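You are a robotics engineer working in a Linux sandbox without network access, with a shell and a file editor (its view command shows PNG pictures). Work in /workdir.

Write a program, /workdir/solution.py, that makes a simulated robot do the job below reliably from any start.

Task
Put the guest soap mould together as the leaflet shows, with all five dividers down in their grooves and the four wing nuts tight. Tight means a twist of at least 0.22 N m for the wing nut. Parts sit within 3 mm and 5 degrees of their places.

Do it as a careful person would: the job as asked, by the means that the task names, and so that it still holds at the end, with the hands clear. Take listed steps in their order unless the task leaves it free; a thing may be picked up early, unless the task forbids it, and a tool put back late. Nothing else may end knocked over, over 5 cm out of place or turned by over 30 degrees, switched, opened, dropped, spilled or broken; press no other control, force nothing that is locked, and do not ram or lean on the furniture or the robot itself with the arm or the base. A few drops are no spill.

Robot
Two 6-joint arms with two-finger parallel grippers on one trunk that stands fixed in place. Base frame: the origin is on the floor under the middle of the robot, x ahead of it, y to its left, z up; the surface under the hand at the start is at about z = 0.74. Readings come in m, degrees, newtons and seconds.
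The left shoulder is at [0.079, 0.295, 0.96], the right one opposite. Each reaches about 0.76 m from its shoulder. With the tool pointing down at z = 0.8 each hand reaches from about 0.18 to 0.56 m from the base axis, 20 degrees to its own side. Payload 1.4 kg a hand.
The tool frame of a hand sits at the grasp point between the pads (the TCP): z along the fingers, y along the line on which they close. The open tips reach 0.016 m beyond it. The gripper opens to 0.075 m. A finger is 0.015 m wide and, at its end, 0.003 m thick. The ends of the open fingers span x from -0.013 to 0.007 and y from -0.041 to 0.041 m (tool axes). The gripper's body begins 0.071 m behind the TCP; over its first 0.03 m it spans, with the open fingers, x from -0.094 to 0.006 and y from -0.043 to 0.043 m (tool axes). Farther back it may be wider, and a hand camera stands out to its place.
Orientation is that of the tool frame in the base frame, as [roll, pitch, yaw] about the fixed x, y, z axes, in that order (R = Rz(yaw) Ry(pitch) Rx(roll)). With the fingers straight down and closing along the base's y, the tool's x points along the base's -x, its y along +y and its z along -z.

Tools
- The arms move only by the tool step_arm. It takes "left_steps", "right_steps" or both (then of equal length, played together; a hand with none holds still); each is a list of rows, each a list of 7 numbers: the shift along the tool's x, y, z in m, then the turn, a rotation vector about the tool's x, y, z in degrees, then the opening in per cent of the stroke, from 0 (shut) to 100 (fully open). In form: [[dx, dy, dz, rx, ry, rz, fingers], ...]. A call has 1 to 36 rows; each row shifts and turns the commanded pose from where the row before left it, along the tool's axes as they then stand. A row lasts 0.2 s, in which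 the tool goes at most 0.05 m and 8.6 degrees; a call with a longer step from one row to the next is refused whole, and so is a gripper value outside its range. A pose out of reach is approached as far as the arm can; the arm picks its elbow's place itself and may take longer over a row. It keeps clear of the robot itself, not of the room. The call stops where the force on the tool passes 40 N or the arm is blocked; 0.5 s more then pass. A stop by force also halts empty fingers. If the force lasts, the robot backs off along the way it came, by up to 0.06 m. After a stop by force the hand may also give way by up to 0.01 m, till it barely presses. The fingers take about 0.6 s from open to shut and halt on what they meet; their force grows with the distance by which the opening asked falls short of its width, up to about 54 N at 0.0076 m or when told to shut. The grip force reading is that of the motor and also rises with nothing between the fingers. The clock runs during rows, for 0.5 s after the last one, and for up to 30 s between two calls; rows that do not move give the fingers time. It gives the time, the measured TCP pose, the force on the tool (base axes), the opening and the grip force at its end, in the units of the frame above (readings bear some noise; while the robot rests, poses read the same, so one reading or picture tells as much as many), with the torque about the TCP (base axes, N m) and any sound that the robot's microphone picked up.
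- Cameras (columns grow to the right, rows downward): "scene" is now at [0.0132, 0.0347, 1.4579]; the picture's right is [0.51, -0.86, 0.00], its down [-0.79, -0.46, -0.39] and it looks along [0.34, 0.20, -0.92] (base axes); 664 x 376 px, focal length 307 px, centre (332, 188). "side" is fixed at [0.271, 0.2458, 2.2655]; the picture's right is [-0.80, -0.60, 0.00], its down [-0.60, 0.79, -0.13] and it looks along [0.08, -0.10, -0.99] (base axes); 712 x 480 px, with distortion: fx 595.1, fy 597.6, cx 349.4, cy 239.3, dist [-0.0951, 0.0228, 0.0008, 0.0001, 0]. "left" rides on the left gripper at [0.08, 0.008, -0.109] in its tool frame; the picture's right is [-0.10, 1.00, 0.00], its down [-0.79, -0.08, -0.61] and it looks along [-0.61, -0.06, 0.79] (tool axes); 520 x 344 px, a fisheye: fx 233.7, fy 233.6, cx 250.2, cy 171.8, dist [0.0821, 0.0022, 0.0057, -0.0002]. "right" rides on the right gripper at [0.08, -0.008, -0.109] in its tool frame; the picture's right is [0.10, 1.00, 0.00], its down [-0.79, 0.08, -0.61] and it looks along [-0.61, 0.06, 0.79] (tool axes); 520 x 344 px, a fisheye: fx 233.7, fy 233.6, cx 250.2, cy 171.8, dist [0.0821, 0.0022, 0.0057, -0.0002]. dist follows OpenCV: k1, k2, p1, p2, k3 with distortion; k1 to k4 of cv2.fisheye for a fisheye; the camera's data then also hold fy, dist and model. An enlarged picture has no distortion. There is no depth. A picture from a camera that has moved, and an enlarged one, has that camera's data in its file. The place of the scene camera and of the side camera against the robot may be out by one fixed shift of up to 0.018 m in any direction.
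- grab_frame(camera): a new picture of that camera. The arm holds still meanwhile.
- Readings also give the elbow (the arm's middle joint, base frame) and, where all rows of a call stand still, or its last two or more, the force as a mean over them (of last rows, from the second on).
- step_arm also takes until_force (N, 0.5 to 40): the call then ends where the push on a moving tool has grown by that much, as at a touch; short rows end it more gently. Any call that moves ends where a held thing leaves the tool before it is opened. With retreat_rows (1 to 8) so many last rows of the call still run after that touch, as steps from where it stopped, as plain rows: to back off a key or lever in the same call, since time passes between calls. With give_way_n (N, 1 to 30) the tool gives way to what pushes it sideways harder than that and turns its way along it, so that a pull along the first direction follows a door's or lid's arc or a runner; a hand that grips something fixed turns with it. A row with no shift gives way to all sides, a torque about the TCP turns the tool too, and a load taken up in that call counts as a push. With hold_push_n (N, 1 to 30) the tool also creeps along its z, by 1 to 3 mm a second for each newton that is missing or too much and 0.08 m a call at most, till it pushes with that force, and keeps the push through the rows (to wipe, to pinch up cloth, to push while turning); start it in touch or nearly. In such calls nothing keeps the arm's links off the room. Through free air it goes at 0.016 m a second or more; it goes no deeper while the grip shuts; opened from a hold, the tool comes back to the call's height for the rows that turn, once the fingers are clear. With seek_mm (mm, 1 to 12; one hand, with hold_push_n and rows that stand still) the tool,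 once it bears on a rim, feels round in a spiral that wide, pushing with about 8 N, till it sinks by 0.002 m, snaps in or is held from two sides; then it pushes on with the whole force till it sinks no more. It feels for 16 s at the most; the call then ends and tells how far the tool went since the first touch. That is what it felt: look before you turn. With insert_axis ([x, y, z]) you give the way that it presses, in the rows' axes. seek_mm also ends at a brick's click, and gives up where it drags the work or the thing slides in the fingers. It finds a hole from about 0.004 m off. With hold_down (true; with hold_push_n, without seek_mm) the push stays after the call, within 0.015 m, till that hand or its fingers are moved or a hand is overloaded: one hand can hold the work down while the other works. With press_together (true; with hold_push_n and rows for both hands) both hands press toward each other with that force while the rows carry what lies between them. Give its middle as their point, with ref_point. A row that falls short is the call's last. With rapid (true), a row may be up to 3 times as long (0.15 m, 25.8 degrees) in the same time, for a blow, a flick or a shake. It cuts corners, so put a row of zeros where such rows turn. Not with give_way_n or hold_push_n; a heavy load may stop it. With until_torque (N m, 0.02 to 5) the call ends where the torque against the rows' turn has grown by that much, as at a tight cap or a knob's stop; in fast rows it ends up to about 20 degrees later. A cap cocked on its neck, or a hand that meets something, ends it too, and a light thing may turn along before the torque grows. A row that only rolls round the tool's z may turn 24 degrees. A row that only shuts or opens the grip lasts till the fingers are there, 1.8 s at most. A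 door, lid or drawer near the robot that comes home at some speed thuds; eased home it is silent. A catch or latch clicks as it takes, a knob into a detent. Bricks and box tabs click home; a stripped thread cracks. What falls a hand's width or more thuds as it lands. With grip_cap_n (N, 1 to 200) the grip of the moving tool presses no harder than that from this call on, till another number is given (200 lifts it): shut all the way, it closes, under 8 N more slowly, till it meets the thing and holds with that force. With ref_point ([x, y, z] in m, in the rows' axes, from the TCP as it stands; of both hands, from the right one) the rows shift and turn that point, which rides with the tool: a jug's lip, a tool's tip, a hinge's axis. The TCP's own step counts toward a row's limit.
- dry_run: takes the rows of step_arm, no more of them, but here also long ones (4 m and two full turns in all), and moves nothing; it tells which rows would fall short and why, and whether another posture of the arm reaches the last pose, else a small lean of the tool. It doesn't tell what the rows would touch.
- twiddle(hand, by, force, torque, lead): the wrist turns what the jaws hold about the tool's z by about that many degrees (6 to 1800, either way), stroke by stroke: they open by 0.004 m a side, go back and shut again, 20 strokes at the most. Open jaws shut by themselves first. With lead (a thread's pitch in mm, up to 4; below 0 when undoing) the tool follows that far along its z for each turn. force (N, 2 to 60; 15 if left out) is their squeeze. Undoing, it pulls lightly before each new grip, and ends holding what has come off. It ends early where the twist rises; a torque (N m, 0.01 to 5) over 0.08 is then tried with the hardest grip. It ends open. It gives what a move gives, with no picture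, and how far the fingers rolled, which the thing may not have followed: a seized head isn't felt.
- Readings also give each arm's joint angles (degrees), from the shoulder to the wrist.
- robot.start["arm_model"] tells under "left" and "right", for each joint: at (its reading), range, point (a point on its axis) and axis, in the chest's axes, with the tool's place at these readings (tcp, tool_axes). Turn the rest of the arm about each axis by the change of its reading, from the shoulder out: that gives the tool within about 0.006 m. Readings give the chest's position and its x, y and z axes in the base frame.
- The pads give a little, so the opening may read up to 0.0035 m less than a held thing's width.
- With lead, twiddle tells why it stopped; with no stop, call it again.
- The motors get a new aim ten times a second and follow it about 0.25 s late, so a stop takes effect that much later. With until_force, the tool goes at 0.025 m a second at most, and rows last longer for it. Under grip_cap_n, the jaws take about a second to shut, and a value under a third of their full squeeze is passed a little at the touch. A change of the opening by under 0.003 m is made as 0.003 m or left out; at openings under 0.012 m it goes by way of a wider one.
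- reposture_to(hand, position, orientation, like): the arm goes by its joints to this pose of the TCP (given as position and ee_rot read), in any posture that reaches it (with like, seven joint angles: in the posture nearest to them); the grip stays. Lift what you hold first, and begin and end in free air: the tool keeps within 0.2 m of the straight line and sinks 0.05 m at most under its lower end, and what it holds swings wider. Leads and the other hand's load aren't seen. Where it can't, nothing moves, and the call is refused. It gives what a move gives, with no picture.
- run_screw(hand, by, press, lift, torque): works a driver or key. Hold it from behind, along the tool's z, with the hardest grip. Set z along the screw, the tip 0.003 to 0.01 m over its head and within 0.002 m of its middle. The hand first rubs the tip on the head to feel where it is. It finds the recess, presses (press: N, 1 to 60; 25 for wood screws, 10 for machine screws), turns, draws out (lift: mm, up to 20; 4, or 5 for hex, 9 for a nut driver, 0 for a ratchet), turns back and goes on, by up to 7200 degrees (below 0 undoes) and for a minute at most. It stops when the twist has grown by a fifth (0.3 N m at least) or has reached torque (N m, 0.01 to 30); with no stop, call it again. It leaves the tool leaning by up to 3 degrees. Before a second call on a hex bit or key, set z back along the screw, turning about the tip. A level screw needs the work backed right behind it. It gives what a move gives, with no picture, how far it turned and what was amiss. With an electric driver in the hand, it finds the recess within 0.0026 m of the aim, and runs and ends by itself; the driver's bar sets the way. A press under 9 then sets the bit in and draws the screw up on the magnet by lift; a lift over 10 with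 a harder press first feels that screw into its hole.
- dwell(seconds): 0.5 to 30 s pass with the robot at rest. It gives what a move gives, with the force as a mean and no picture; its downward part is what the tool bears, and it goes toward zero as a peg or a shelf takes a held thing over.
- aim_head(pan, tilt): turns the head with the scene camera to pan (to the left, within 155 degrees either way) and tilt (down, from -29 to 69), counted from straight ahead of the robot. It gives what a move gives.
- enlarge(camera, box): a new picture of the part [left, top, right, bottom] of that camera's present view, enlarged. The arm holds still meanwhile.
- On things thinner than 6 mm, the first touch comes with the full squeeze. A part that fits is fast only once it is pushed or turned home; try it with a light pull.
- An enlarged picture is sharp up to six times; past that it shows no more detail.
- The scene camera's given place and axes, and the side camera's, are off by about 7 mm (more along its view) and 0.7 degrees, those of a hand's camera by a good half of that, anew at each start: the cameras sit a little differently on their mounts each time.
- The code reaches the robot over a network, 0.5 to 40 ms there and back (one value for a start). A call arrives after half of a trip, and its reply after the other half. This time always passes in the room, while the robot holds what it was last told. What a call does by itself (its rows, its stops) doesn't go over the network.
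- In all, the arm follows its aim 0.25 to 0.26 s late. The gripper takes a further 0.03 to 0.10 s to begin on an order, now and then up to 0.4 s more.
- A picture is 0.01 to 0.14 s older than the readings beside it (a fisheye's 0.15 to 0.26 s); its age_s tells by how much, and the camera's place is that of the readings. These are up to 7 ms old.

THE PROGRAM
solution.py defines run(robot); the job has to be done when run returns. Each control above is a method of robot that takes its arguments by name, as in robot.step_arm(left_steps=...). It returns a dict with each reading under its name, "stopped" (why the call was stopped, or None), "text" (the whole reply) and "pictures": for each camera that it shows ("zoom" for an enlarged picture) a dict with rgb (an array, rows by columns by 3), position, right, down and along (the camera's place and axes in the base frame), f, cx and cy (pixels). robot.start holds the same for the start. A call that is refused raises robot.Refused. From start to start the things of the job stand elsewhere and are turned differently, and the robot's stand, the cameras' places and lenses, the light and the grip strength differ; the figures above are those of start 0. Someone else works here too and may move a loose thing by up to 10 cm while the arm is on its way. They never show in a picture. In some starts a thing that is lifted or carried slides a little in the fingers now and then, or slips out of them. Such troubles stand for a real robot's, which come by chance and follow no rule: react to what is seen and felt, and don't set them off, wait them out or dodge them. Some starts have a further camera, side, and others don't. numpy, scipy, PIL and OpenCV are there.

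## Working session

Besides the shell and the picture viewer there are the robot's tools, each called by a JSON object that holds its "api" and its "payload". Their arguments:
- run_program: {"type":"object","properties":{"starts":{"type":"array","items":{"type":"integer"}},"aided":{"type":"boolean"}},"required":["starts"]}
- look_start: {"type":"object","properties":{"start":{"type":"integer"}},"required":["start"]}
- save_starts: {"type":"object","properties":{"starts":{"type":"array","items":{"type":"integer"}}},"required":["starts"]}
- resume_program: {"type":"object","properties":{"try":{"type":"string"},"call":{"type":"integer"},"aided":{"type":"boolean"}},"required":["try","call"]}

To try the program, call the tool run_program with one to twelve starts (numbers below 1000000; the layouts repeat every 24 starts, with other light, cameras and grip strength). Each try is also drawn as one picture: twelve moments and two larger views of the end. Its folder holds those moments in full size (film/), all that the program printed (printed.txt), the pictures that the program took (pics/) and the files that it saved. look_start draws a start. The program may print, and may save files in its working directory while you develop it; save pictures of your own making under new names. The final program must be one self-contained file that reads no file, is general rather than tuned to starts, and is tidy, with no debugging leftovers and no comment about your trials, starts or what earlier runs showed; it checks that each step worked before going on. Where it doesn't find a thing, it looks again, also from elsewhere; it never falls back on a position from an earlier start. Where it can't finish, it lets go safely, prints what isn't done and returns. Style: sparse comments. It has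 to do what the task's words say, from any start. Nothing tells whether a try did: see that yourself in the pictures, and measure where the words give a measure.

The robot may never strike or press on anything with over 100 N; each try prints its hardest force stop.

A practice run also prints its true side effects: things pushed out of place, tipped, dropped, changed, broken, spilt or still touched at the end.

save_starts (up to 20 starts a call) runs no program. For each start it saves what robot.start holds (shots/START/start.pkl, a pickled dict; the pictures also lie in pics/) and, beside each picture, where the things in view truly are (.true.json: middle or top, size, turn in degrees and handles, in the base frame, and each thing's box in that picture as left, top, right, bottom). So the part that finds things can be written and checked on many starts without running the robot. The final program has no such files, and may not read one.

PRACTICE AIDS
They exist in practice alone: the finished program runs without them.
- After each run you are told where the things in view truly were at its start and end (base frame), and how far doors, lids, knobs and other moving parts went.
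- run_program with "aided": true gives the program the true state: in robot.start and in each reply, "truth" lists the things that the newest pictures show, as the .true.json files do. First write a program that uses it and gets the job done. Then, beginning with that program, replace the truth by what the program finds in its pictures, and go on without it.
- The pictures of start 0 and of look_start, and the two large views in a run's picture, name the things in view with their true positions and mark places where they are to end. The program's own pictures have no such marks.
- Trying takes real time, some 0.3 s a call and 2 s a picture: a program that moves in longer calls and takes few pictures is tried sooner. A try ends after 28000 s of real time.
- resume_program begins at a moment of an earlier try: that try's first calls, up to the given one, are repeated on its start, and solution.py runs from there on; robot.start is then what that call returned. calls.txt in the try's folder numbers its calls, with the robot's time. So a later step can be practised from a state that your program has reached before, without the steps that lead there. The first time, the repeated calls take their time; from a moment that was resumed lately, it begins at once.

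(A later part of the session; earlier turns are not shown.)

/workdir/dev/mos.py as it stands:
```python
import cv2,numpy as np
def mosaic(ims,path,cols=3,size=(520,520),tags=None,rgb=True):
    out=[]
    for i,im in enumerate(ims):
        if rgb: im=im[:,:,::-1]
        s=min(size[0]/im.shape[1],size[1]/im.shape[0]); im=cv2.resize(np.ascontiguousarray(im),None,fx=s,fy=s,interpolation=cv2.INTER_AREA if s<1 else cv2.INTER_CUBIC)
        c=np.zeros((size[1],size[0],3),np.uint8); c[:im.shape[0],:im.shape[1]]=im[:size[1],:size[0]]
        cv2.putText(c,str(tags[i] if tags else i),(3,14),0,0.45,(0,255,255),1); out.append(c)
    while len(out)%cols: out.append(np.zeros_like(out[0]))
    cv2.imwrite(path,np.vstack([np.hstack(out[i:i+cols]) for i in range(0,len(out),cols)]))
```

```bash
cd /workdir; cat src/i_hands.py src/j_job.py dev/aid.py solution.py
```

```text
# ---------------------------------------------------------------- handling

class Lost(Trouble):
    """A part is not where it was believed to be."""


def parked(arm):
    return np.array([75 * np.sign(arm.chain.root[1]), 0, 83, 97, 0, 0]) * DEG


class Hands:
    def __init__(self, robot):
        self.robot = robot
        self.arms = [Arm(robot, hand) for hand in HANDS]
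        self.eyes = Eyes(robot, self.arms)
        self.parts = self.eyes.parts
        self.survey = Survey(self.eyes)
        self.planner = Planner(self.arms, self.survey)
        self.working, self.calibrated = None, []

    @property
    def base(self):
        return self.eyes.of("base")[0]

    def route(self, arm, goal):
        """Poses that lead to the goal, no higher than it takes to clear everything on the way."""
        ground = self.planner.ground(arm.held)
        body = hand_skin(round(max(arm.width, arm.opening), 3))
        if arm.held:
            body = np.vstack([body, apply(arm.held.T, lattice(arm.held.shape.block(), 0.015))])
        best = (np.inf, None)
        for radius in (1.0, 0.46, 0.40, 0.34):
            stops = []
            for T in (arm.tool.T, goal):
                out = (T[:3, 3] - arm.chain.root) * (1, 1, 0)
                stops.append(pose(p=-unit(out) * max(np.linalg.norm(out) - radius, 0)) @ T)
            knots = arm.chain.angles(np.array([arm.tool.T, *stops, goal]))
            path = [knots[0]]
            for a, b in zip(knots, knots[1:]):
                path += list(np.linspace(a, b, 1 + int(np.ceil(2.5 * arm.strides(a, b, 0.6) - 0.01)))[1:])
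            poses = np.array([arm.chain.pose(q) for q in path])
            lift = np.maximum(0.014 - ground.gap(poses, body, 0.014), 0)
            lift = np.array([lift[max(i - 2, 0):i + 3].max() for i in range(len(lift))])
            lift = np.minimum(np.maximum.accumulate(lift), np.maximum.accumulate(lift[::-1])[::-1])
            poses[:, 2, 3] += lift
            q, spare = arm.chain.solve(poses)
            cost = lift.max() + 0.0003 * len(path) + 4 * max(-spare.min(), 0) + max(q[:, 2].max() - 150 * DEG, 0)
            best = min(best, (cost, poses), key=lambda b: b[0])
        if best[0] > 0.3:
            raise Trouble("the way is blocked")
        return best[1]

    def travel(self, arm, goal):
        poses = self.route(arm, goal)
        self.check(arm, arm.along([poses[0]], 0.012, list(poses[2:-1:2]) + [poses[-1]], [goal]))

    def check(self, arm, stopped):
        if arm.held and arm.width < 0.25 * arm.held.shape.size[1] - 0.001:
            raise Trouble(f"the {arm.held.shape.name} slipped out")
        if stopped:
            raise Trouble(stopped)

    def park(self):
        if self.working:
            self.travel(self.working, self.working.chain.pose(parked(self.working)))
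        self.working = None

    def use(self, arm):
        if self.working is not arm:
            self.park()
            self.working = arm
        if arm not in self.calibrated:
            self.calibrate(arm)
            self.calibrated.append(arm)

    def calibrate(self, arm):
        """Looks at the fingertips and the table from a few postures."""
        toward = self.base.world[:2, 3] - arm.chain.root[:2]
        mounted = seen = 0
        arm.opening = STROKE
        for swing, twist_, lean in ((-5, 0, -15), (10, 45, 0), (-15, -45, 0), (20, 0, 0), (0, 20, -25), (-30, 0, 0)):
            angle = np.arctan2(toward[1], toward[0]) + swing * DEG * np.sign(arm.chain.root[1]) * -1
            spot = arm.chain.root[:2] + 0.39 * np.array([np.cos(angle), np.sin(angle)])
            self.travel(arm, flat(*spot, angle + twist_ * DEG, TABLE + 0.16) @ DOWN @ turn(y=lean * DEG))
            mounted = mounted or self.eyes.calibrate_mount(arm)
            if mounted:
                self.eyes.fit(arm, self.eyes.view(arm), {p: level(p, DISTURBED * 0.5) for p in self.parts if p.parent is None}, (6, 4, 2, 1))
                seen += 1
            if seen == 3:
                return
        if not seen:
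            raise Trouble(f"the {arm.hand} camera does not show the fingertips")

    def spot(self, arm, part, wide):
        """Looks at a part on the table or in the rack from close by."""
        view = self.eyes.view(arm, [part.middle] * (part.kind == "nut"))
        root = part.parent or part
        if part.kind == "nut":
            self.eyes.fit(arm, view)
            angles, span, step = (range(-90, 90, 6), 0.012, MM) if wide else (range(-8, 9, 2), 0.003, 0.5 * MM)
            search(view, part, self.parts, [turn(z=a * DEG) for a in angles], grid(span, span, 0, step), step)
            fit = self.eyes.fit(arm, view, reaches=(1, 0.5))
        else:
            fit = self.eyes.fit(arm, view, {root: level(root, DISTURBED)} if wide else None, (8, 5, 3, 2, 1, 0.5) if wide else (3, 2, 1, 0.5))
        support, count = fit.support(part)
        if (support < 0.45 or count < 15) and part.kind != "nut":
            raise Lost(f"the {part.shape.name} is not where it was")

    def reach(self, arm, T, within):
        self.check(arm, arm.glide(T, 0.006))
        for _ in range(2):
            if np.all(np.abs(untwist(inv(T) @ arm.tool.T)) < within):
                return True
            arm.settle(T, within, 1, 1.6)
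        return np.all(np.abs(untwist(inv(T) @ arm.tool.T)) < 2 * within)

    def take(self, move):
        part, arm, grasps = move.part, move.arm, GRASPS[move.part.kind]
        self.use(arm)
        grip = turn(x=move.tip) @ grasps.poses[move.grasp]
        rise = part.shape.size[2] - apply(grasps.poses[move.grasp], TIP * UP)[2]
        arm.opening = max(grasps.opening(part.kind, move.tip), 0.04)
        self.travel(arm, shift(z=rise + 0.03) @ part.world @ grip)
        self.spot(arm, part, True)
        arm.opening = grasps.opening(part.kind, move.tip)
        self.reach(arm, shift(z=rise + 0.007) @ part.world @ grip, sigmas(2, 2, 3, 1.5, 1.5, 1.5))
        self.spot(arm, part, False)
        if not self.reach(arm, part.world @ grip, sigmas(2, 1.5, 1.2 if part.kind in ("nut", "bar") else 2, 1.5, 1.5, 1.5)):
            raise Lost(f"the fingers do not get round the {part.shape.name}")
        off = untwist(inv(part.world @ grip) @ arm.tool.T) * (1, 0, 1, 0, 1, 0)
        arm.jaws(0)
        log("took", part.kind, off / U, "width", arm.width, arm.reply[arm.hand + "_grip_force"])
        part.parent, part.T, arm.held = arm.tool, inv(grasps.poses[move.grasp] @ twist(off)), part
        self.check(arm, arm.glide(shift(z=0.02) @ arm.tool.T, 0.005))

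    def let_go(self, arm, parent=None):
        part = arm.held
        arm.held = None
        part.attach(parent)
        arm.jaws(GRASPS[part.kind].opening(part.kind))
        return part

    def study(self, arm, details=()):
        """Looks at the part in the hand together with what lies below it."""
        part = arm.held
        view = self.eyes.view(arm, details)
        return self.eyes.fit(arm, view, {part: sigmas(2, 0.3, 1.5, 0.4, 1.5, 0.5)}, (3, 2, 1, 0.5))

    def set_down(self, move):
        arm, part = move.arm, move.part
        self.travel(arm, shift(z=0.016) @ move.goal @ inv(part.T))
        self.study(arm)
        self.reach(arm, shift(z=0.006) @ move.goal @ inv(part.T), sigmas(3, 3, 3, 1, 1, 2))
        self.check(arm, arm.glide(shift(z=-0.003) @ move.goal @ inv(part.T), 0.003))
        arm.wait()
        log("set down", untwist(inv(move.goal) @ part.world) / U)
        self.let_go(arm)
        part.T = flat(*part.T[:2, 3], yaw_of(part.T))
        arm.glide(shift(z=part.shape.size[2] + 0.01) @ arm.tool.T, 0.008)

    def drag(self, arm, stud, grasp, pull):
        self.use(arm)
        grip = GRASPS["stud"].poses[grasp]

        def at(z=0.0):
            return pose(p=apply(self.base.world, stud) + z * UP) @ grip

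        arm.opening = 0.04
        self.travel(arm, at(0.04))
        self.spot(arm, self.base, True)
        arm.opening = GRASPS["stud"].opening("stud")
        self.reach(arm, at(0.024), sigmas(2, 2, 3, 2, 2, 2))
        self.reach(arm, at(), sigmas(1.5, 2, 3, 2, 2, 2))
        arm.jaws(0)
        start = arm.tool.T
        self.check(arm, arm.glide(pose(p=pull + 0.008 * unit(pull)) @ start, 0.006))
        arm.wait()
        log("dragged", pull / MM, (arm.tool.T - start)[:3, 3] / MM, "width", arm.width, "force", arm.force)
        arm.settle(arm.tool.T, tries=1, shake=1.2)
        self.base.T = expected = dragged(self.base.T, stud, (arm.tool.T - start)[:3, 3])[-1]
        arm.jaws(GRASPS["stud"].opening("stud"))
        arm.glide(shift(z=0.045) @ arm.tool.T)
        view = self.eyes.view(arm)
        pivot = pose(p=stud)
        search(view, self.base, self.parts, [pivot @ turn(z=a * DEG) @ inv(pivot) for a in range(-16, 17)], grid(0.008, 0.008, 0, 2 * MM), 2 * MM)
        fit = self.eyes.fit(arm, view, {self.base: level(self.base, DISTURBED)})
        log("   base off model", untwist(inv(expected) @ self.base.T) / U, fit.support(self.base))

    def seat(self, kind, slot):
        """Where a part belongs, going by where the walls that hold its ends have come to stand."""
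        T = SLOTS[kind][slot]
        hosts = [p for p in self.eyes.of(dict(short="long", yellow="short", blue="long").get(kind)) if p.slot is not None]
        if len(hosts) == 2:
            ends = apply(T, np.outer((-0.5, 0.5), (SHAPES[kind].size[0], 0, 0))) + ENTRY[kind] * UP
            for end in ends:
                host = min(hosts, key=lambda p: np.linalg.norm(p.T[:3, 3] - end))
                end[:] = apply(host.T @ inv(host.nominal), end)
            T = flat(*ends.mean(0)[:2], np.arctan2(*(ends[1] - ends[0])[1::-1]), T[2, 3])
        return self.base.world @ T

    def insert(self, move):
        arm, part, kind = move.arm, move.part, move.part.kind
        entry = ENTRY[kind]
        way = turn(z=np.pi * round(yaw_of(inv(self.seat(kind, move.slot)) @ move.goal) / np.pi))
        near = np.sign(apply(inv(part.T), arm.camera.T[:3, 3])[0])

        def aim(z, y=0.0, pitch=0.0):
            return self.seat(kind, move.slot) @ way @ shift(0, y, z) @ turn(y=near * pitch) @ inv(part.T)

        def off():
            return untwist(inv(self.seat(kind, move.slot) @ way) @ part.world)

        def near_end():
            return [apply(part.world, (near * min(part.shape.size[0] / 2 - 0.01, 0.08), 0, 0))]

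        self.travel(arm, aim(entry + 0.016))
        self.study(arm, near_end())
        for attempt in range(6):
            arm.settle(aim(entry + 0.006), sigmas(1, 1, 2, 0.6, 0.6, 0.5), 3)
            self.study(arm, near_end())
            ok = arm.settle(aim(entry + 0.003), sigmas(0.5, 0.4, 1.5, 0.6, 0.5, 0.25) * (2 if kind in ("long", "bar", "blue") else 1), 6, 1.8)
            log("above", kind, ok, off() / U, arm.force)
            arm.glide(aim(entry - 0.008), 0.002)
            arm.wait()
            log("  pressed", off() / U, arm.force)
            for k in range(3):
                if off()[2] < entry - 0.005:
                    break
                arm.settle(aim(entry - 0.008), tries=1, shake=2 + 0.5 * k)
                log("  shaken", off() / U, arm.force)
            if off()[2] < entry - 0.005:
                break
        else:
            raise Trouble(f"the {part.shape.name} does not go in")
        outward = -0.002 * (kind in WALLS)
        arm.glide(aim(-0.002), 0.004)
        arm.wait()
        log("  down", off() / U, arm.force)
        for k in range(4):
            arm.settle(aim(-0.004 - 0.002 * k, outward), tries=1, shake=2 + 0.5 * k)
            log("  shaken", off() / U, arm.force, arm.torque)
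            if off()[2] < 0.0015:
                break
        arm.settle(aim(-0.001, outward), tries=1, shake=1.2)
        part.slot, part.nominal = move.slot, SLOTS[kind][move.slot] @ way
        self.let_go(arm, self.base)
        part.T = inv(self.base.world) @ self.seat(kind, move.slot) @ way
        arm.glide(shift(z=0.045) @ arm.tool.T, 0.008)
        fit = self.eyes.fit(arm, self.eyes.view(arm), {part: sigmas(1, 1, 2, 1, 1, 0.5)})
        log("  placed", kind, untwist(inv(part.nominal) @ part.T) / U, fit.support(part))

    def screw(self, move):
        arm, nut = move.arm, move.part
        stud = STUDS[move.slot]
        yaw = yaw_of(move.goal)

        def aim(z, angle=0.0):
            tip = apply(self.base.world, stud)
            return flat(*tip[:2], yaw - angle, tip[2] + z) @ inv(nut.T)

        def off():
            return nut.world[:3, 3] - apply(self.base.world, stud)

        self.travel(arm, aim(0.016))
        self.study(arm, [nut.middle])
        arm.settle(aim(0.008), sigmas(1, 1, 2, 1, 1, 1), 3)
        self.study(arm, [nut.middle])
        arm.settle(aim(0.003), sigmas(0.5, 0.5, 1.5, 1, 1, 1), 8, 1.8)
        arm.glide(aim(-0.008), 0.002)
        grip = nut.T.copy()
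        z = -0.003
        for stroke in range(24):
            before = yaw_of(arm.tool.T)
            stopped = arm.run(arm.track([aim(z - (0.004 if stroke < 2 else 0.001), a * DEG) for a in np.arange(7.5, 181, 7.5)]), until_torque=0.3)
            arm.wait(3)
            log("stroke", stroke, off() / MM, wrap(before - yaw_of(arm.tool.T) - np.pi) / DEG + 180, arm.force, arm.torque, arm.width, stopped)
            if stopped:
                log(arm.reply["text"][:300])
                turned = (yaw - yaw_of(nut.world) + 0.3) % (2 * np.pi) - 0.3
                for extra in (4, 8, 12):
                    arm.run(arm.track([aim(z, turned + extra * DEG)]))
                    arm.wait(3)
                    log("  extra", extra, (yaw - yaw_of(nut.world) - turned) % (2 * np.pi) / DEG, arm.force, arm.torque, arm.reply["stopped"])
                arm.run(arm.track([aim(z, turned)]))
                break
            z = max(z - 0.0005, -ENTRY["nut"])
            arm.jaws(0.046)
            arm.run(arm.track([aim(z, a * DEG) for a in np.arange(172.5, -1, -7.5)]))
            arm.settle(aim(z), sigmas(1.5, 1.5, 1, 2, 2, 2), 2, 1.6)
            arm.jaws(0)
        nut.slot = move.slot
        self.let_go(arm, self.base)
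        nut.nominal = nut.T = flat(*stud[:2], yaw_of(nut.T), SLOTS["nut"][0][2, 3])
        arm.glide(shift(z=0.04) @ arm.tool.T, 0.008)
        self.eyes.fit(arm, self.eyes.view(arm, [nut.middle]))


# ---------------------------------------------------------------- the job

class Job(Hands):
    def loose(self, kind=None):
        return [p for p in self.parts if p.kind in SLOTS and p.slot is None and kind in (None, p.kind)]

    def free(self, kind):
        return [i for i in range(len(SLOTS[kind])) if i not in [p.slot for p in self.eyes.of(kind)]]

    def carry_out(self, move):
        log("MOVE", say(move))
        self.take(move)
        if move.slot is None:
            self.set_down(move)
        elif move.part.kind == "nut":
            self.screw(move)
        else:
            self.insert(move)

    def begin(self):
        play({arm: [parked(arm)] * 3 for arm in self.arms})
        self.robot.aim_head(pan=15, tilt=58)
        self.survey.run()

    def fetch_base(self):
        planner, base = self.planner, self.base
        self.use(self.arms[0])
        place, worthwhile = planner.choose_place(base, self.loose(), {kind: self.free(kind) for kind in SLOTS})
        if not worthwhile:
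            return
        corridor = planner.corridor(base, place)
        for part in planner.in_the_way(corridor, self.loose()):
            onward = planner.fittings(part.kind, place @ np.array(SLOTS[part.kind])).min((1, 2))
            self.carry_out(planner.relay(part, onward, cv2.dilate(corridor.astype(np.uint8), disc(0.014)) > 0))
            checkpoint(self)
        for _ in range(10):
            drag = planner.next_drag(base, place)
            if drag is None:
                break
            self.drag(*drag)
        log("base", untwist(inv(place) @ base.T) / U)

    def assemble(self):
        for kind in SLOTS:
            while self.loose(kind):
                checkpoint(self)
                self.carry_out(self.planner.next_move(self.loose(kind), {i: self.base.world @ SLOTS[kind][i] for i in self.free(kind)}))
        self.park()
exec(open('/workdir/dev/lib.py').read())
import traceback
LOG=open('log.txt','w'); NPIC=[0]; T0=time.time(); CALLS=[0]
def log(*a): print('%4d %4d'%(time.time()-T0,CALLS[0]),*a,file=LOG,flush=True)
START=int(os.getcwd().split('start')[-1].split('_')[0]) if 'start' in os.getcwd() else 0
def snap(fit,view,tag):
    NPIC[0]+=1; mosaic([draw(fit,p) for p in view.pictures],f'fit{NPIC[0]:03d}.jpg',cols=len(view.pictures),size=(900,700) if len(view.pictures)>1 else (1040,690))
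_fit=Eyes.fit
def fit_logged(self,arm,view,*a,tag='',**k):
    T=arm.tool.T.copy(); old={p:p.T.copy() for p in self.parts}; f=_fit(self,arm,view,*a,**k); snap(f,view,tag)
    log(f'  . fit{NPIC[0]}',arm.hand[0],(untwist(inv(T)@arm.tool.T)/U).round(1),' '.join('%s:%.2f/%d'%(p.kind[:2],*f.support(p)) for p in f.nodes[1:] if sum(m['rim'].sum() for m in f.matches if m['part'] is p)>15))
    if arm.held and arm.held in f.nodes: log('  .    held change',untwist(inv(old[arm.held])@arm.held.T)/U,'sd',np.sqrt(np.diag(f.doubt(arm.held)))/U,'%.2f/%d'%f.support(arm.held))
    return f
Eyes.fit=fit_logged
def say(m):
    g=GRASPS[m.part.kind]; return '%s%s %s c%.1f dx%d l%d%s'%(m.part.kind,'>%d'%m.slot if m.slot is not None else ' RELAY',m.arm.hand[0],m.cost,g.along[m.grasp],g.lean[m.grasp],' tip%d'%round(m.tip/DEG) if m.tip else '') if m.arm else 'impossible '+m.part.kind
class Counted:
    def __init__(s,r): s.r=r; s.start=r.start; s.Refused=r.Refused
    def __getattr__(s,n):
        f=getattr(s.r,n)
        def g(**k):
            CALLS[0]+=1; r=f(**k)
            extra=[l for l in r.get('text','').split('\n') if 'sound' in l or 'heard' in l]
            if r.get('stopped') or extra: log('  !',n,r.get('stopped'),extra)
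            return r
        return g
def checkpoint(job):
    st=dict(parts=[(p.kind,p.T,p.slot,p.nominal,job.parts.index(p.parent) if p.parent in job.parts else None) for p in job.parts],
        arms=[{k:v for k,v in a.__dict__.items() if k in('chain','calibration','aim','q','slack','opening','width')}|dict(cam=a.camera.T,tool=a.tool.T) for a in job.arms],
        hues=job.eyes.hues,cam=job.survey.camera.T,clutter=job.survey.clutter,table=job.survey.table,working=job.working and job.working.hand,calibrated=[a.hand for a in job.calibrated])
    for a in st['arms']: a['chain']=a['chain'].__dict__; a['calibration']=(a['calibration'].state,a['calibration'].cov)
    import gzip; pickle.dump(st,gzip.open(f'cp{CALLS[0]}.pkl','wb',1)); log('checkpoint')
def restore(robot,path):
    import gzip; st=pickle.load(gzip.open(path,'rb')); reply=robot.start; robot.start=pickle.load(open(f'/workdir/shots/{START%24}/start.pkl','rb'))
    CALLS[0]=int(path.split('cp')[-1][:-4]); job=Job(robot)
    for k,T,slot,nom,_ in st['parts']: p=Part(k,T); p.slot=slot; p.nominal=nom; job.parts.append(p)
    for p,r in zip(job.parts,st['parts']): p.parent=None if r[4] is None else job.parts[r[4]]
    for a,d in zip(job.arms,st['arms']):
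        a.chain.__dict__.update(d.pop('chain')); a.calibration.state,a.calibration.cov=d.pop('calibration'); a.camera.T=d.pop('cam'); a.tool.T=d.pop('tool'); a.__dict__.update(d)
    job.eyes.hues=st['hues']; job.survey.camera=Node(st['cam']); job.survey.clutter=st['clutter']; job.survey.table=st['table']
    job.working=([a for a in job.arms if a.hand==st['working']]+[None])[0]; job.calibrated=[a for a in job.arms if a.hand in st['calibrated']]
    return job
exec(open('/workdir/dev/aid.py').read())
def run(robot):
    try:
        job=Job(Counted(robot)); job.begin(); job.fetch_base(); job.assemble()
    except Exception: log(traceback.format_exc())
```

```bash
cd /workdir; cat src/h_plan.py
```

```text
# ---------------------------------------------------------------- planning

def lattice(solid, spacing=9 * MM):
    """Points on the faces of a solid with eight corners."""
    X = solid.corners.reshape(2, 2, 2, 3)
    for _ in range(3):
        X = np.moveaxis(np.linspace(X[0], X[1], 2 + int(np.linalg.norm(X[1] - X[0], axis=-1).max() / spacing)), 0, 2)
    X[1:-1, 1:-1, 1:-1] = np.nan
    return X[np.isfinite(X[..., 0])]


@lru_cache(None)
def hand_skin(opening):
    lens = unit(lattice(box(-1, 1, -1, 1, -1, 1), 0.45)) * 0.022 + (0.08, 0, -0.109)
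    points = [lens + (0, y, 0) for y in (-0.008, 0.008)] + [lattice(box(-0.094, 0.006, -0.045, 0.045, -0.069, -0.068))]
    points += [lattice(box(-0.09, 0.03, -0.045, 0.045, -0.2, -0.11), 0.03)]
    points += [lattice(solid) + (0, side * opening / 2, 0) for side in (-1, 1) for solid in FINGERS[side].solids[:3]]
    points = np.vstack(points)
    return points[np.unique((points / 0.005).round(), axis=0, return_index=True)[1]]


def spread(T, points):
    return points @ T[..., :3, :3].swapaxes(-1, -2) + T[..., None, :3, 3]


class Ground:
    """The height of everything that the hand must keep clear of."""

    def __init__(self, clutter, parts):
        height = np.full(clutter.shape, TABLE, np.float32)
        for X in sorted((apply(p.world, s.corners) for p in parts for s in p.shape.solids), key=lambda X: X[:, 2].max()):
            paint(height, X, X[:, 2].max())
        self.heights = {0: np.maximum(height, clutter)}

    def gap(self, T, points, margin):
        if margin not in self.heights:
            self.heights[margin] = cv2.dilate(self.heights[0], disc(margin))
        X = spread(T, points)
        return (X[..., 2] - lookup(self.heights[margin], X)).min(-1)

    def crowding(self, T, points):
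        return np.where(self.gap(T, points, 2 * MM) < 0, np.inf, sum(0.6 * (self.gap(T, points, m * MM) < 0) for m in (6, 12)))


class Grasps:
    """Tool poses in a part's frame: the fingertips at `along` toward the camera's side and at `height`, leaning by `leans`."""

    def __init__(self, thickness, places, leans, yaws=(0, 180), tips=(0,), fussy=1.0):
        self.thickness, self.tips = thickness * MM, np.array(tips) * DEG
        rows = [(along, max(height, 1.6 + 5 * np.sin(-lean * DEG)), lean, yaw) for along, height in places for lean in leans for yaw in yaws]
        self.poses = np.array([turn(z=yaw * DEG) @ shift(-along * MM, 0, height * MM) @ DOWN @ turn(y=lean * DEG) @ shift(z=-TIP)
                               for along, height, lean, yaw in rows])
        self.along, _, self.lean, _ = np.array(rows).T
        self.costs = fussy * (((self.along - 8) / 45) ** 2 + ((self.lean + 8) / 25) ** 2)

    def opening(self, kind, tip=0.0):
        return round(self.thickness + (0.018 if kind in ("nut", "stud") else 0.012) + 1.8 * SHAPES.get(kind, PALM).size[2] * np.sin(abs(tip)), 3)


def both_ways(offsets, height):
    return [(k * x, height) for x in offsets for k in ((1, -1) if x else (1,))]


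LEANS = (15, 0, -10, -18, -26, -34, -42)
TIPS = (0, 10, -10, 20, -20, 28, -28, 34, -34)
GRASPS = dict(long=Grasps(18, both_ways((0, 18, 35, 55, 72), 20), LEANS, tips=TIPS[:5]),
              short=Grasps(12, both_ways((0, 12, 32, 46), 22), LEANS, tips=TIPS),
              yellow=Grasps(3.2, both_ways((14, 26, 58, 70), 33), LEANS),
              blue=Grasps(3.2, both_ways((0, 7, 36, 44, 52), 34), LEANS),
              bar=Grasps(30, both_ways((0, 10, 38, 52), 3), LEANS),
              nut=Grasps(14.6, [(0, 0), (12.5, 8)], (0, -12, -20, -28, -36, -42, -48), tips=TIPS[:5]),
              stud=Grasps(6, [(0, 0)], (0, -15, -28, -38), range(0, 360, 20), fussy=0.3))

STUDS = [np.array([x, y, STUD_TOP]) for x in (-STUD_X, STUD_X) for y in (-STUD_Y, STUD_Y)]
SLOTS = dict(long=[flat(0, -STUD_Y, 0, PLATE), flat(0, STUD_Y, np.pi, PLATE)],
             short=[flat(k * END_X, 0, k * np.pi / 2, PLATE) for k in (-1, 1)],
             yellow=[flat(0, k * CELL_Y, 0, PLATE) for k in (-1, 1)],
             blue=[flat(k * CELL_X, 0, np.pi / 2, PLATE) for k in (0, -1, 1)],
             bar=[flat(k * STUD_X, 0, np.pi / 2, PLATE + WALL_H) for k in (-1, 1)],
             nut=[flat(x, y, 0, PLATE + WALL_H + BAR_H) for x, y, _ in STUDS])
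ENTRY = dict(long=STUD_TOP - PLATE, short=WALL_H, yellow=WALL_H, blue=SHAPES["yellow"].size[2],
             bar=STUD_TOP - PLATE - WALL_H, nut=STUD_TOP - PLATE - WALL_H - BAR_H)
RELAY = 3.0


def approaches(kind):
    """For each way round that a part may sit in its slot, the poses that the arm must manage with it."""
    above = shift(z=ENTRY[kind] + 0.012)
    if kind == "nut":
        return np.array([[above @ turn(z=a * DEG)] + [turn(z=(a - b) * DEG) for b in range(0, 181, 45)] for a in range(0, 180, 12)])
    return np.array([[turn(z=a), above @ turn(z=a)] for a in ((0,) if kind in WALLS else (0, np.pi))])


def flats(x, y, yaw):
    T = np.tile(np.eye(4), np.shape(x) + (1, 1))
    T[..., 0, 0] = T[..., 1, 1] = np.cos(yaw)
    T[..., 1, 0], T[..., 0, 1] = np.sin(yaw), -np.sin(yaw)
    T[..., 0, 3], T[..., 1, 3], T[..., 2, 3] = x, y, TABLE
    return T


def outline(kind):
    corners = np.c_[rectangle(*SHAPES[kind].size[:2]), [0.001] * 4]
    return np.vstack([np.linspace(p, q, 1 + int(np.linalg.norm(q - p) / 0.012), False) for p, q in zip(corners, np.roll(corners, -1, 0))])


class Move:
    """One arm takes a part with a grasp, tipped if need be, and sets it down at a pose."""

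    def __init__(self, cost, part, arm, grasp, tip, goal, slot=None):
        self.cost, self.part, self.arm, self.grasp, self.tip, self.goal, self.slot = cost, part, arm, grasp, tip, goal, slot


class Planner:
    def __init__(self, arms, survey):
        self.arms, self.survey, self.parts = arms, survey, survey.parts

    def ground(self, *without):
        return Ground(self.survey.clutter, [p for p in self.parts if p not in without])

    def stances(self, kind, poses, ground=None, tip=0.0, which=slice(None)):
        """Costs by arm, case and grasp of holding a part at all the poses of a case."""
        T = poses[..., None, :, :, :] @ GRASPS[kind].poses[which, None]
        costs = np.array([arm.effort(T).max(-1) for arm in self.arms])
        if ground:
            ok = np.isfinite(costs).any(0)
            checked = T[ok][:, slice(None) if kind == "nut" else slice(1)]
            costs[:, ok] += ground.crowding(checked, hand_skin(GRASPS[kind].opening(kind, tip))).max(-1)
        return costs

    def picks(self, part, ground):
        """Costs by arm and grasp of taking the part from where it is, and by how much it must be tipped."""
        grasps, costs = GRASPS[part.kind], []
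        for tip in grasps.tips:
            T = part.world @ turn(x=tip)
            costs.append(self.stances(part.kind, np.array([T, shift(z=0.025) @ T]), ground, tip) + abs(tip) / (8 * DEG) + (tip != 0))
        return np.min(costs, 0) + 0.3 * grasps.costs, grasps.tips[np.argmin(costs, 0)]

    def fittings(self, kind, slots, ground=None):
        """Costs by arm, slot, way round and grasp of putting a part into slots."""
        grasps = GRASPS[kind]
        which = np.flatnonzero((grasps.lean > -35) & ((grasps.along == 0) | (kind != "nut")))
        poses = slots[..., None, None, :, :] @ approaches(kind)
        costs = np.full((2,) + poses.shape[:-3] + grasps.costs.shape, np.inf)
        costs[..., which] = self.stances(kind, poses, ground, which=which) + grasps.costs[which]
        return costs

    def options(self, kind, picks, fittings):
        """The cost of each slot for a part, directly or by way of the table."""
        direct = (picks.reshape((2,) + (1,) * (fittings.ndim - 2) + (-1,)) + fittings).min((0, -1, -2))
        return direct if kind in DIVIDERS else np.minimum(direct, picks.min() + fittings.min((0, -1, -2)) + RELAY)

    def next_move(self, parts, slots):
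        """Shares the slots (a dict of poses) out among the parts, and plans the move that comes first."""
        kind, names = parts[0].kind, list(slots)
        picks = [self.picks(part, self.ground(part)) for part in parts]
        fittings = self.fittings(kind, np.array([slots[name] for name in names]), self.ground())
        table = np.minimum([self.options(kind, costs, fittings) for costs, _ in picks], 99)
        for i, j in sorted(zip(*linear_sum_assignment(table)), key=lambda pair: table[pair]):
            total = picks[i][0][:, None] + fittings[:, j]
            a, way, g = np.unravel_index(total.argmin(), total.shape)
            direct = Move(total.min(), parts[i], self.arms[a], g, picks[i][1][a, g], slots[names[j]] @ approaches(kind)[way, int(kind == "nut")], names[j])
            moves = [direct] if direct.cost <= table[i, j] + 1e-6 or kind in DIVIDERS else [direct, self.relay(parts[i], fittings[:, j].min(1))]
            best = min(moves, key=lambda move: move.cost)
            if np.isfinite(best.cost):
                return best
        raise Trouble(f"no way to bring a {parts[0].shape.name} to its place")

    def relay(self, part, onward, keep_out=None):
        """Plans a move to a free spot from which the part can be taken with a grasp that is cheap in `onward`."""
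        kind, ground = part.kind, self.ground(part)
        picks, tips = self.picks(part, ground)
        inland = depth_inside(self.survey.table)
        x, y, yaw = np.meshgrid(np.arange(0.2, 0.6, 0.015), np.arange(-0.45, 0.65, 0.015), np.arange(0, 360, 15 + 15 * (kind == "nut")) * DEG)
        spots = flats(*(v[lookup(inland, np.stack([x, y], -1)) > 0.03] for v in (x, y, yaw)))
        rim = outline(kind)
        spots = spots[ground.gap(spots, rim[::5], 0.014) > 0]
        spots = spots[(ground.gap(spots, rim, 0.014) > 0) & (lookup(inland, spread(spots, rim)).min(-1) > 0.012)]
        if keep_out is not None:
            spots = spots[~lookup(keep_out, spread(spots, rim)).any(-1)]
        extra = 2 * np.linalg.norm(spots[:, :2, 3] - part.middle[:2], axis=1) + RELAY + 0.7 * (ground.gap(spots, rim, 0.028) < 0)
        extra += 20 * np.maximum(0.06 - lookup(inland, spots[:, :3, 3]), 0)
        legs = [(costs, np.unique(np.argsort(costs, 1)[:, :14])) for costs in (picks, onward + 0.3 * GRASPS[kind].costs)]

        def judge(spots, ground):
            cases = np.stack([spots, shift(z=0.03) @ spots], 1) if ground else spots[:, None]
            return [self.stances(kind, cases, ground, which=which) + costs[:, None, which] for costs, which in legs]

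        order = np.argsort(extra)[:5000]
        order = order[np.argsort(extra[order] + sum(leg.min((0, 2)) for leg in judge(spots[order], None)))[:60]]
        if not len(order):
            return Move(np.inf, part, None, 0, 0, None)
        there, back = judge(spots[order], ground)
        total = extra[order] + there.min((0, 2)) + back.min((0, 2))
        k = total.argmin()
        a, g = np.unravel_index(there[:, k].argmin(), there[:, k].shape)
        return Move(total[k], part, self.arms[a], legs[0][1][g], tips[a, legs[0][1][g]], spots[order[k]])

    def convenience(self, places, todo):
        """What the rest of the job would cost with the base at each of these places."""
        total = np.zeros(len(places))
        for kind, (picks, slots) in sorted(todo.items(), key=lambda item: item[0] != "nut"):
            ok = np.isfinite(total)
            fittings = self.fittings(kind, places[ok, None] @ np.array([SLOTS[kind][i] for i in slots]))
            if kind in ("nut", "bar") or not picks:
                total[ok] += fittings.min((0, -1, -2)).sum(-1)
            else:
                table = np.array([self.options(kind, costs, fittings) for costs in picks])
                total[ok] += (table.min(0).sum(-1) + table.min(-1).sum(0)) / 2 * (1.5 if kind in DIVIDERS else 1)
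        return total

    def corridor(self, base, place):
        mask = np.zeros(self.survey.table.shape, np.uint8)
        paint(mask, np.vstack([apply(T, base.shape.solids[0].corners) for T in (base.world, place)]), 1)
        return cv2.dilate(mask, disc(0.016)) > 0

    def in_the_way(self, corridor, parts):
        return [p for p in parts if lookup(corridor, apply(p.world, p.shape.rows[::3, :3])).any()]

    def choose_place(self, base, loose, slots):
        """The best place for the base, and whether it is worth moving there."""
        todo = {kind: ([c for c in (self.picks(p, self.ground(*loose))[0] for p in loose if p.kind == kind) if np.isfinite(c.min())], free)
                for kind, free in slots.items() if free}
        fixed = self.ground(*[p for p in self.parts if p is base or p.parent is base or (p in loose and p.parent is None)])
        inland, rim = depth_inside(self.survey.table), outline("base")
        (x, y), yaw = base.world[:2, 3], yaw_of(base.world)
        steps = np.meshgrid(np.arange(-0.26, 0.01, 0.01), np.arange(-0.14, 0.15, 0.02), np.arange(-20, 21, 10) * DEG)
        dx, dy, dyaw = (v.ravel() for v in steps)
        places = flats(x + dx, y + dy, yaw + dyaw)
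        ok = lookup(inland, spread(places, rim)).min(-1) > 0.012
        for t in (0.35, 0.7, 1):
            ok &= fixed.gap(flats(x + t * dx, y + t * dy, yaw + t * dyaw), rim, 0.02 if t == 1 else 0.01) > 0
        places, costs = places[ok], (8 * np.hypot(dx, 2 * dy) + np.abs(dyaw) / (15 * DEG))[ok]
        costs += self.convenience(places, {"nut": ([], slots["nut"])})
        order = np.argsort(costs)[:250]
        order = order[np.isfinite(costs[order])]
        places, costs = places[order], costs[order] + self.convenience(places[order], {k: v for k, v in todo.items() if k != "nut"})
        for i in np.argsort(costs)[:80]:
            costs[i] += sum(1.5 if p.kind in WALLS else 0.8 for p in self.in_the_way(self.corridor(base, places[i]), loose)) - 100
        here = self.convenience(base.world[None], todo)[0]
        if not len(costs) or not np.isfinite(costs.min()):
            return base.world, False
        return places[costs.argmin()], here > costs.min() + 100 + 2

    def next_drag(self, base, place):
        """A few pulls at studs are thought through, with the base pivoting like a trailer; the first is returned."""
        ground, blocked = self.ground(base), self.ground(base, *[p for p in self.parts if p.parent is base])
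        inland, rim = depth_inside(self.survey.table), outline("base")
        studs = np.array(STUDS) - (0, 0, 0.018)
        margin = 0.006 if blocked.gap(base.world, rim, 0.008) > 0 else 0.0

        def remaining(T):
            return np.linalg.norm(apply(T, studs) - apply(place, studs), axis=1).mean()

        beam, best = [(0.0, base.world, None)], (remaining(base.world) - 0.006, None)
        for _ in range(4):
            grown = []
            for spent, T, first in beam:
                for stud in sorted(studs, key=lambda s: apply(T, s)[0])[:2 + (remaining(T) < 0.04)]:
                    start, way = apply(T, stud), apply(place, stud) - apply(T, stud)
                    for angle, length in product((0, 0.45, -0.45), {min(v, 1.1 * np.linalg.norm(way)) for v in (0.025, 0.05, 0.09)}):
                        pull = rot(angle * UP) @ unit(way) * length
                        path = dragged(T, stud, pull)
                        if blocked.gap(path, rim, margin).min() < 0 or lookup(inland, spread(path, rim)).min() < 0.004:
                            continue
                        ends = np.array([pose(p=start), pose(p=start + pull), pose(p=start + 0.03 * UP)])
                        costs = self.stances("stud", ends, None if first else ground) + GRASPS["stud"].costs
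                        a, g = np.unravel_index(costs.argmin(), costs.shape)
                        if np.isfinite(costs.min()):
                            grown.append((spent + 0.005 + 0.002 * costs.min(), path[-1], first or (self.arms[a], stud, g, pull)))
            beam = sorted(grown, key=lambda b: b[0] + remaining(b[1]))[:10]
            if beam and beam[0][0] + remaining(beam[0][1]) < best[0]:
                best = beam[0][0] + remaining(beam[0][1]), beam[0][2]
        return best[1]


def dragged(T, stud, pull, gyration=0.14, steps=5):
    """The poses of the base while a stud is pulled along a straight line."""
    centre, yaw, path = T[:2, 3].copy(), yaw_of(T), []
    for _ in range(steps):
        lever = np.cross(UP, rot(yaw * UP) @ stud)[:2]
        force = np.linalg.solve(np.eye(2) + np.outer(lever, lever) / gyration ** 2, pull[:2] / steps)
        centre, yaw = centre + force, yaw + lever @ force / gyration ** 2
        path.append((*centre, yaw))
    return flats(*np.transpose(path))
```

```bash
cd /workdir; cat src/g_survey.py; cat dev/lib.py
```

```text
# ---------------------------------------------------------------- the view from the head

CELL = 2 * MM
CORNER = np.array([-0.1, -0.6])
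CELLS = CORNER + CELL * np.moveaxis(np.mgrid[:560, :750], 0, -1)
COUNTS = dict(base=1, long=2, short=2, yellow=2, blue=3, bar=2, nut=4)
SLIDING = sigmas(4, 4, 0.01, 0.01, 0.01, 3)


def lookup(image, X):
    index = ((X[..., :2] - CORNER) / CELL + 0.5).astype(int)
    return image[np.clip(index[..., 0], 0, image.shape[0] - 1), np.clip(index[..., 1], 0, image.shape[1] - 1)]


def fill(image, uv, value):
    cv2.fillConvexPoly(image, cv2.convexHull((np.clip(uv, -9999, 9999) * 16).astype(np.int32)), value, shift=4)


def paint(image, X, value):
    fill(image, (X[:, 1::-1] - CORNER[::-1]) / CELL, value)


def disc(radius):
    n = int(round(radius / CELL))
    return (np.hypot(*np.mgrid[-n:n + 1, -n:n + 1]) <= n + 0.45).astype(np.uint8)


def depth_inside(mask):
    return cv2.distanceTransform(mask.astype(np.uint8), cv2.DIST_L2, 5) * CELL


def rectangles(field, length, width, most=6):
    """Flat poses at which a rectangle of this size best matches the field, with their scores."""
    every = 1 + int(width / 0.04)
    seeds = CELLS[::every, ::every][field[::every, ::every] > 0.4]
    seeds = seeds[::1 + len(seeds) // 6000]
    if not len(seeds):
        return []
    xs, out = np.linspace(-0.47, 0.47, 12) * length, 3 * MM + every * CELL
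    inner = [(x, y * max(width / 2 - CELL * every, 0)) for x in xs for y in (-1, 1)]
    sides = [(x, y * (width / 2 + out)) for x in xs for y in (-1, 1)]
    ends = [(x * (length / 2 + out), y * width) for x in (-1, 1) for y in (-0.3, 0, 0.3)]
    points = np.array(inner + sides + ends)
    weights = np.r_[[1 / 24] * 24, [-0.6 / 24] * 24, [-0.4 / 6] * 6]
    yaws = np.arange(0, 180, 3 if width > 8 * MM else 1.5) * DEG
    scores = np.array([lookup(field, seeds[:, None] + points @ rot(yaw * UP)[:2, :2].T) @ weights for yaw in yaws])
    yaws, scores = yaws[scores.argmax(0)], scores.max(0)
    found = []
    while len(found) < most and scores.max() > 0.3:
        k = scores.argmax()
        T = flat(*seeds[k], yaws[k])
        found.append((T, scores[k]))
        local = np.abs((seeds - seeds[k]) @ T[:2, :2])
        scores[(local[:, 0] < 0.6 * length) & (local[:, 1] < width / 2 + out)] = 0
    return found


class Survey:
    """Finds the parts, the table top and what else stands on it."""

    def __init__(self, eyes):
        self.eyes, self.parts = eyes, eyes.parts
        self.camera = None

    def look(self):
        whole = self.eyes.picture("scene")
        w, h = whole.size // 3
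        canvas = np.zeros((3 * whole.size[1], 3 * whole.size[0], 3), np.float32)
        focal, centre = 3 * whole.focal, 3 * whole.centre + 1
        for box in [(i * w, j * h, i * w + w + 1, j * h + h + 1) for j in range(3) for i in range(3)]:
            tile = self.eyes.robot.enlarge(camera="scene", box=[int(v) for v in box])["pictures"]["zoom"]
            k = focal[0] / tile["f"]
            M = np.c_[k * np.eye(2), centre - k * (np.array([tile["cx"], tile["cy"]]) - 0.5)]
            cv2.warpAffine(tile["rgb"].astype(np.float32), M, canvas.shape[1::-1], canvas, cv2.INTER_LINEAR, cv2.BORDER_TRANSPARENT)
        self.picture = Picture(dict(tile, rgb=canvas, f=focal[0], cx=centre[0] + 0.5, cy=centre[1] + 0.5), whole.hue)
        self.camera = self.camera or Node(whole.given)
        self.view = View(self.camera, [self.picture], [body for arm in self.eyes.arms for body in arm.bodies])

    def pixels(self, X):
        return self.picture.project(apply(inv(self.camera.T), X))

    def from_above(self, image, z):
        uv = self.pixels(np.dstack([CELLS, np.full(CELLS.shape[:2], TABLE + z)])).astype(np.float32)
        return cv2.remap(image, uv[..., 0], uv[..., 1], cv2.INTER_LINEAR)

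    def colours(self, z):
        return self.picture.classify(self.from_above(self.picture.rgb, z))

    def footprints(self, colour, low, high):
        """Where an upright column of this colour could stand, apart from the parts already found."""
        colours = [YELLOW, WOOD] if colour == YELLOW else [colour]
        field = np.min([self.colours(z)[..., colours].sum(-1) for z in np.linspace(low, high, 2 + int((high - low) / 0.014))], 0)
        for part in self.parts:
            if part.shape.colour in colours:
                paint(field, apply(part.world, part.shape.hull.corners), 0.0)
        return field * self.table

    def find_table(self):
        green = cv2.morphologyEx((self.colours(0)[..., GREEN] > 0.6).astype(np.uint8), cv2.MORPH_OPEN, disc(5 * MM))
        count, labels, stats, _ = cv2.connectedComponentsWithStats(cv2.dilate(green, disc(14 * MM)))
        if count < 2:
            raise Trouble("the table is not in view")
        spots = CELLS[(labels == 1 + stats[1:, cv2.CC_STAT_AREA].argmax()) & (green > 0)]
        self.table, lower_rim = np.zeros_like(green), np.zeros_like(green)
        paint(self.table, spots, 1)
        paint(lower_rim, spots + 0.035 * (spots - self.camera.T[:2, 3]), 1)
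        self.table &= lower_rim

    def match(self, part, reaches=(5, 3, 2, 1)):
        """Fits a part that lies on the table, and tells how well its outline agrees with the picture."""
        return Fit([self.view], [part], {part: level(part, SLIDING)}, self.parts, reaches).support(part)[0]

    def find(self, kind):
        shape = SHAPES[kind]
        length, width, height = shape.size
        field = self.footprints(shape.colour, height - 0.003 if kind == "base" else 0.004, height - 0.003)
        found = []
        for T, score in rectangles(field, length, width):
            part = Part(kind, T)
            support = self.match(part)
            if kind in WALLS and groove_side(self.view, part, self.parts) < 0:
                part.T = part.T @ turn(z=np.pi)
            if support > 0.35:
                found.append((score + support, part))
        missing = COUNTS[kind] - len(self.eyes.of(kind))
        self.parts += [part for _, part in sorted(found, key=lambda f: -f[0])[:missing]]

    def unexplained(self, z):
        """The cells that show neither the table nor a known part."""
        known = np.zeros(self.picture.rgb.shape[:2], np.uint8)
        for part in self.parts:
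            for solid in part.shape.solids:
                fill(known, self.pixels(apply(part.world, solid.corners)), 1)
        known = self.from_above(cv2.dilate(known, np.ones((7, 7), np.uint8)), z)
        return (self.colours(z)[..., GREEN] < 0.35) & (known == 0) & (self.table > 0)

    def find_nuts(self):
        odd = self.unexplained(6 * MM).astype(np.uint8)
        count, labels, stats, _ = cv2.connectedComponentsWithStats(cv2.dilate(odd, disc(2 * MM)))
        found = []
        for i in range(1, count):
            spots = CELLS[(labels == i) & (odd > 0)] if max(stats[i, 2:4]) * CELL < 0.055 else []
            if len(spots) > 12:
                nut = Part("nut", flat(*spots.mean(0), 0))
                score = search(self.view, nut, self.parts, [turn(z=a * DEG) for a in range(0, 180, 10)], grid(0.009, 0.009, 0, MM), MM)
                if score > 0.24:
                    found.append((score + min(len(spots), 50) / 200, nut))
        self.parts += [nut for _, nut in sorted(found, key=lambda f: -f[0])[:COUNTS["nut"] - len(self.eyes.of("nut"))]]

    def find_rack(self):
        """Any one divider suggests places for the full rack; the best of them is fitted with all five."""
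        kinds = ["yellow"] * 2 + ["blue"] * 3
        ys = RACK_PITCH * np.arange(2, -3, -1)
        fields = {kind: self.footprints(SHAPES[kind].colour, 0.024, 0.053) for kind in DIVIDERS}
        guesses = np.array([T @ turn(z=flip) @ shift(x, -y) for kind, field in fields.items()
                            for T, _ in rectangles(field, *SHAPES[kind].size[:2], 3) for flip in (0, np.pi)
                            for y in ys for x in np.arange(-25, 26) * CELL])
        if not len(guesses):
            return
        rows = [(cv2.dilate(fields[kind], disc(CELL)), SHAPES[kind].size[0] / 2, y) for kind, y in zip(kinds, ys)]
        rows += [(self.colours(0.019)[..., BROWN], 0.035, y - RACK_PITCH / 2) for y in ys[:4]]
        score = 0
        for field, half, y in rows:
            xs = np.r_[np.linspace(-1, 1, 16) * (half - 0.002), np.outer((-1, 1), half + np.array([4, 8, 12]) * MM).ravel()]
            X = guesses[:, None, :3, 3] + np.c_[xs, 0 * xs + y, 0 * xs] @ guesses[:, :3, :3].swapaxes(1, 2)
            score = score + lookup(field, X) @ np.r_[[1 / 16] * 16, [-0.1] * 6]
        if score.max() > 2.5:
            rack = Part("rack", guesses[score.argmax()])
            group = [rack] + [Part(kind, shift(0, y, RACK_FLOOR), rack) for kind, y in zip(kinds, ys)]
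            Fit([self.view], group, {rack: SLIDING}, self.parts, (5, 3, 2, 1))
            self.parts += group

    def align(self):
        """The parts' known sizes and the flat table tell the camera's height and tilt."""
        parts = [p for p in self.parts if p.kind != "nut"]
        loose = {p: level(p, SLIDING * (0.3 if p.parent else 3)) for p in parts}
        loose[self.camera] = level(self.camera, sigmas(0.01, 0.01, 12, 0.8, 0.8, 0.01)), self.picture.given
        Fit([self.view], parts, loose, reaches=(4, 3, 2, 1, 1))

    def find_clutter(self):
        """Heights of everything else: pink card lies flat, small things are low, large ones may stand up steeply."""
        odd = cv2.morphologyEx(self.unexplained(0).astype(np.uint8), cv2.MORPH_OPEN, disc(3 * MM))
        odd = cv2.morphologyEx(odd, cv2.MORPH_CLOSE, disc(8 * MM))
        colours = self.colours(0)
        count, labels, stats, _ = cv2.connectedComponentsWithStats(odd)
        height = np.where(depth_inside(1 - self.table) > 0.04, 0.05, 0.0)
        for i in range(1, count):
            blob = labels == i
            if stats[i, cv2.CC_STAT_AREA] * CELL ** 2 < 0.008:
                height[blob] = 0.035
            else:
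                pink = cv2.blur(colours[..., OTHER], (15, 15)) > 0.5
                height[blob] = np.where(pink, 0.008, 0.02 + 3 * depth_inside(blob & ~pink | (self.table == 0)))[blob]
        x, y = np.moveaxis(CELLS, -1, 0)
        height[(x < 0.167) & (np.abs(y) < 0.44)] = 0.115
        height[np.hypot(x, y) < 0.06] = 0.7
        for arm in self.eyes.arms:
            height[np.linalg.norm(CELLS - arm.chain.root[:2], axis=-1) < 0.085] = 0.35
        self.clutter = (TABLE + np.minimum(height, 0.7)).astype(np.float32)

    def run(self):
        first = self.camera is None
        self.look()
        self.find_table()
        for kind in COUNTS:
            if kind not in ("nut", *DIVIDERS) and len(self.eyes.of(kind)) < COUNTS[kind]:
                self.find(kind)
        if not self.eyes.of("rack"):
            self.find_rack()
        if first:
            self.align()
            self.find_table()
        self.find_nuts()
        self.find_clutter()
import glob,pickle,json,sys,os,time
for _f in sorted(glob.glob('/workdir/src/*.py')): exec(compile(open(_f).read(),_f,'exec'))
sys.path.insert(0,'/workdir/dev')
from mos import mosaic
np.set_printoptions(precision=2,suppress=True,linewidth=200)
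def truth(s):
    T={}
    for f in glob.glob(f'/workdir/shots/{s%24}/pics/*.true.json'):
        for t in json.load(open(f))['things']: T[(t['name'],tuple(t['centre']))]=t
    return [T[k] for k in sorted(T)]
KEY={'mould base':'base','long mould wall':'long','short mould wall':'short','clamp bar':'bar','long divider':'yellow','short divider':'blue','wing nut':'nut'}
def true_parts(things,S):
    out=[]
    for t in things:
        k=KEY[t['name']]
        if k in S: out.append(Node(flat(*t['centre'][:2],t['yaw']*DEG,t['foot_top_z'][0]),S[k]))
    return out
def draw(fit,picture,z=2):
    im=cv2.resize(np.clip(picture.rgb,0,255).astype(np.uint8),None,fx=z,fy=z,interpolation=cv2.INTER_CUBIC)
    for m in fit.matches:
        if m['picture'] is not picture: continue
        uv=picture.project(apply(inv(m['view'].camera.world)@m['part'].world,m['X']))
        ok=(m['worth']>0.15)&(np.abs(m['error'])<np.hypot(0.8,0.5*MM*m['scale']))
        for p,o,r in zip(uv,ok,m['rim']):
            cv2.circle(im,tuple(int(v) for v in ((p+0.5)*z-0.5)*16),16,((0,255,0) if r else (0,255,255)) if o else ((255,0,0) if r else (255,0,255)),-1,cv2.LINE_AA,4)
    return im
PAL=np.array([(0,90,0),(120,120,120),(255,170,80),(130,40,20),(255,255,0),(0,80,255),(255,0,255),(255,255,255),(0,0,0),(0,0,0)],np.float32)
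def classmap(p):
    c=p.classify(p.rgb).copy(); c[...,GREY]-=c[...,WHITE]+c[...,BLACK]; c[...,STEEL]=0
    return np.clip(c@PAL,0,255).astype(np.uint8)
def add_rack(parts,S):
    dv=[p for p in parts if 'divider' in p.shape.name]
    c=np.mean([p.T[:3,3] for p in dv],0); parts.append(Node(flat(c[0],c[1],yaw_of(dv[0].T)),S['rack'])); return parts
def group_shots(o):
    G=[]
    for tag,r,p in o:
        if p.get('model')=='fisheye': G.append([p])
        else: G[-1].append(p)
    return G
S=SHAPES
def wire(im,picture,Tc,part,z=1,col=(255,0,0),others=None):
    e=visible_edges(part,View(Node(Tc),[]),others or [part]); uv=picture.project(apply(inv(Tc)@part.world,e['X']))
    for p in uv[picture.inside(uv)]: cv2.circle(im,tuple(int(v) for v in ((p+0.5)*z-0.5)*16),16,col,-1,cv2.LINE_AA,4)
def hull(im,picture,Tc,T,solid,z=1,col=(255,255,0)):
    c=solid.corners; X=np.vstack([c[i]+(c[j]-c[i])*np.linspace(0,1,8)[:,None] for i in range(len(c)) for j in range(i)])
    uv=picture.project(apply(inv(Tc)@T,X)); h=cv2.convexHull(np.clip((uv+0.5)*z-0.5,-9999,9999).astype(np.float32)); cv2.polylines(im,[(h*16).astype(np.int32)],True,col,1,cv2.LINE_AA,4)
def bright(picture,z=1): return cv2.resize(np.clip(255*(picture.rgb/255.)**0.65,0,255).astype(np.uint8),None,fx=z,fy=z,interpolation=cv2.INTER_CUBIC)
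def read_pose(r,h): return pose(Rotation.from_euler('xyz',r[h+'_ee_rot'],degrees=True).as_matrix(),r[h+'_position'])
MOUNT={}
_st=pickle.load(open('/workdir/shots/0/start.pkl','rb'))
for _h in HANDS: MOUNT[_h]=inv(read_pose(_st,_h))@Picture(_st['pictures'][_h]).given
U=sigmas(1,1,1,1,1,1)
```

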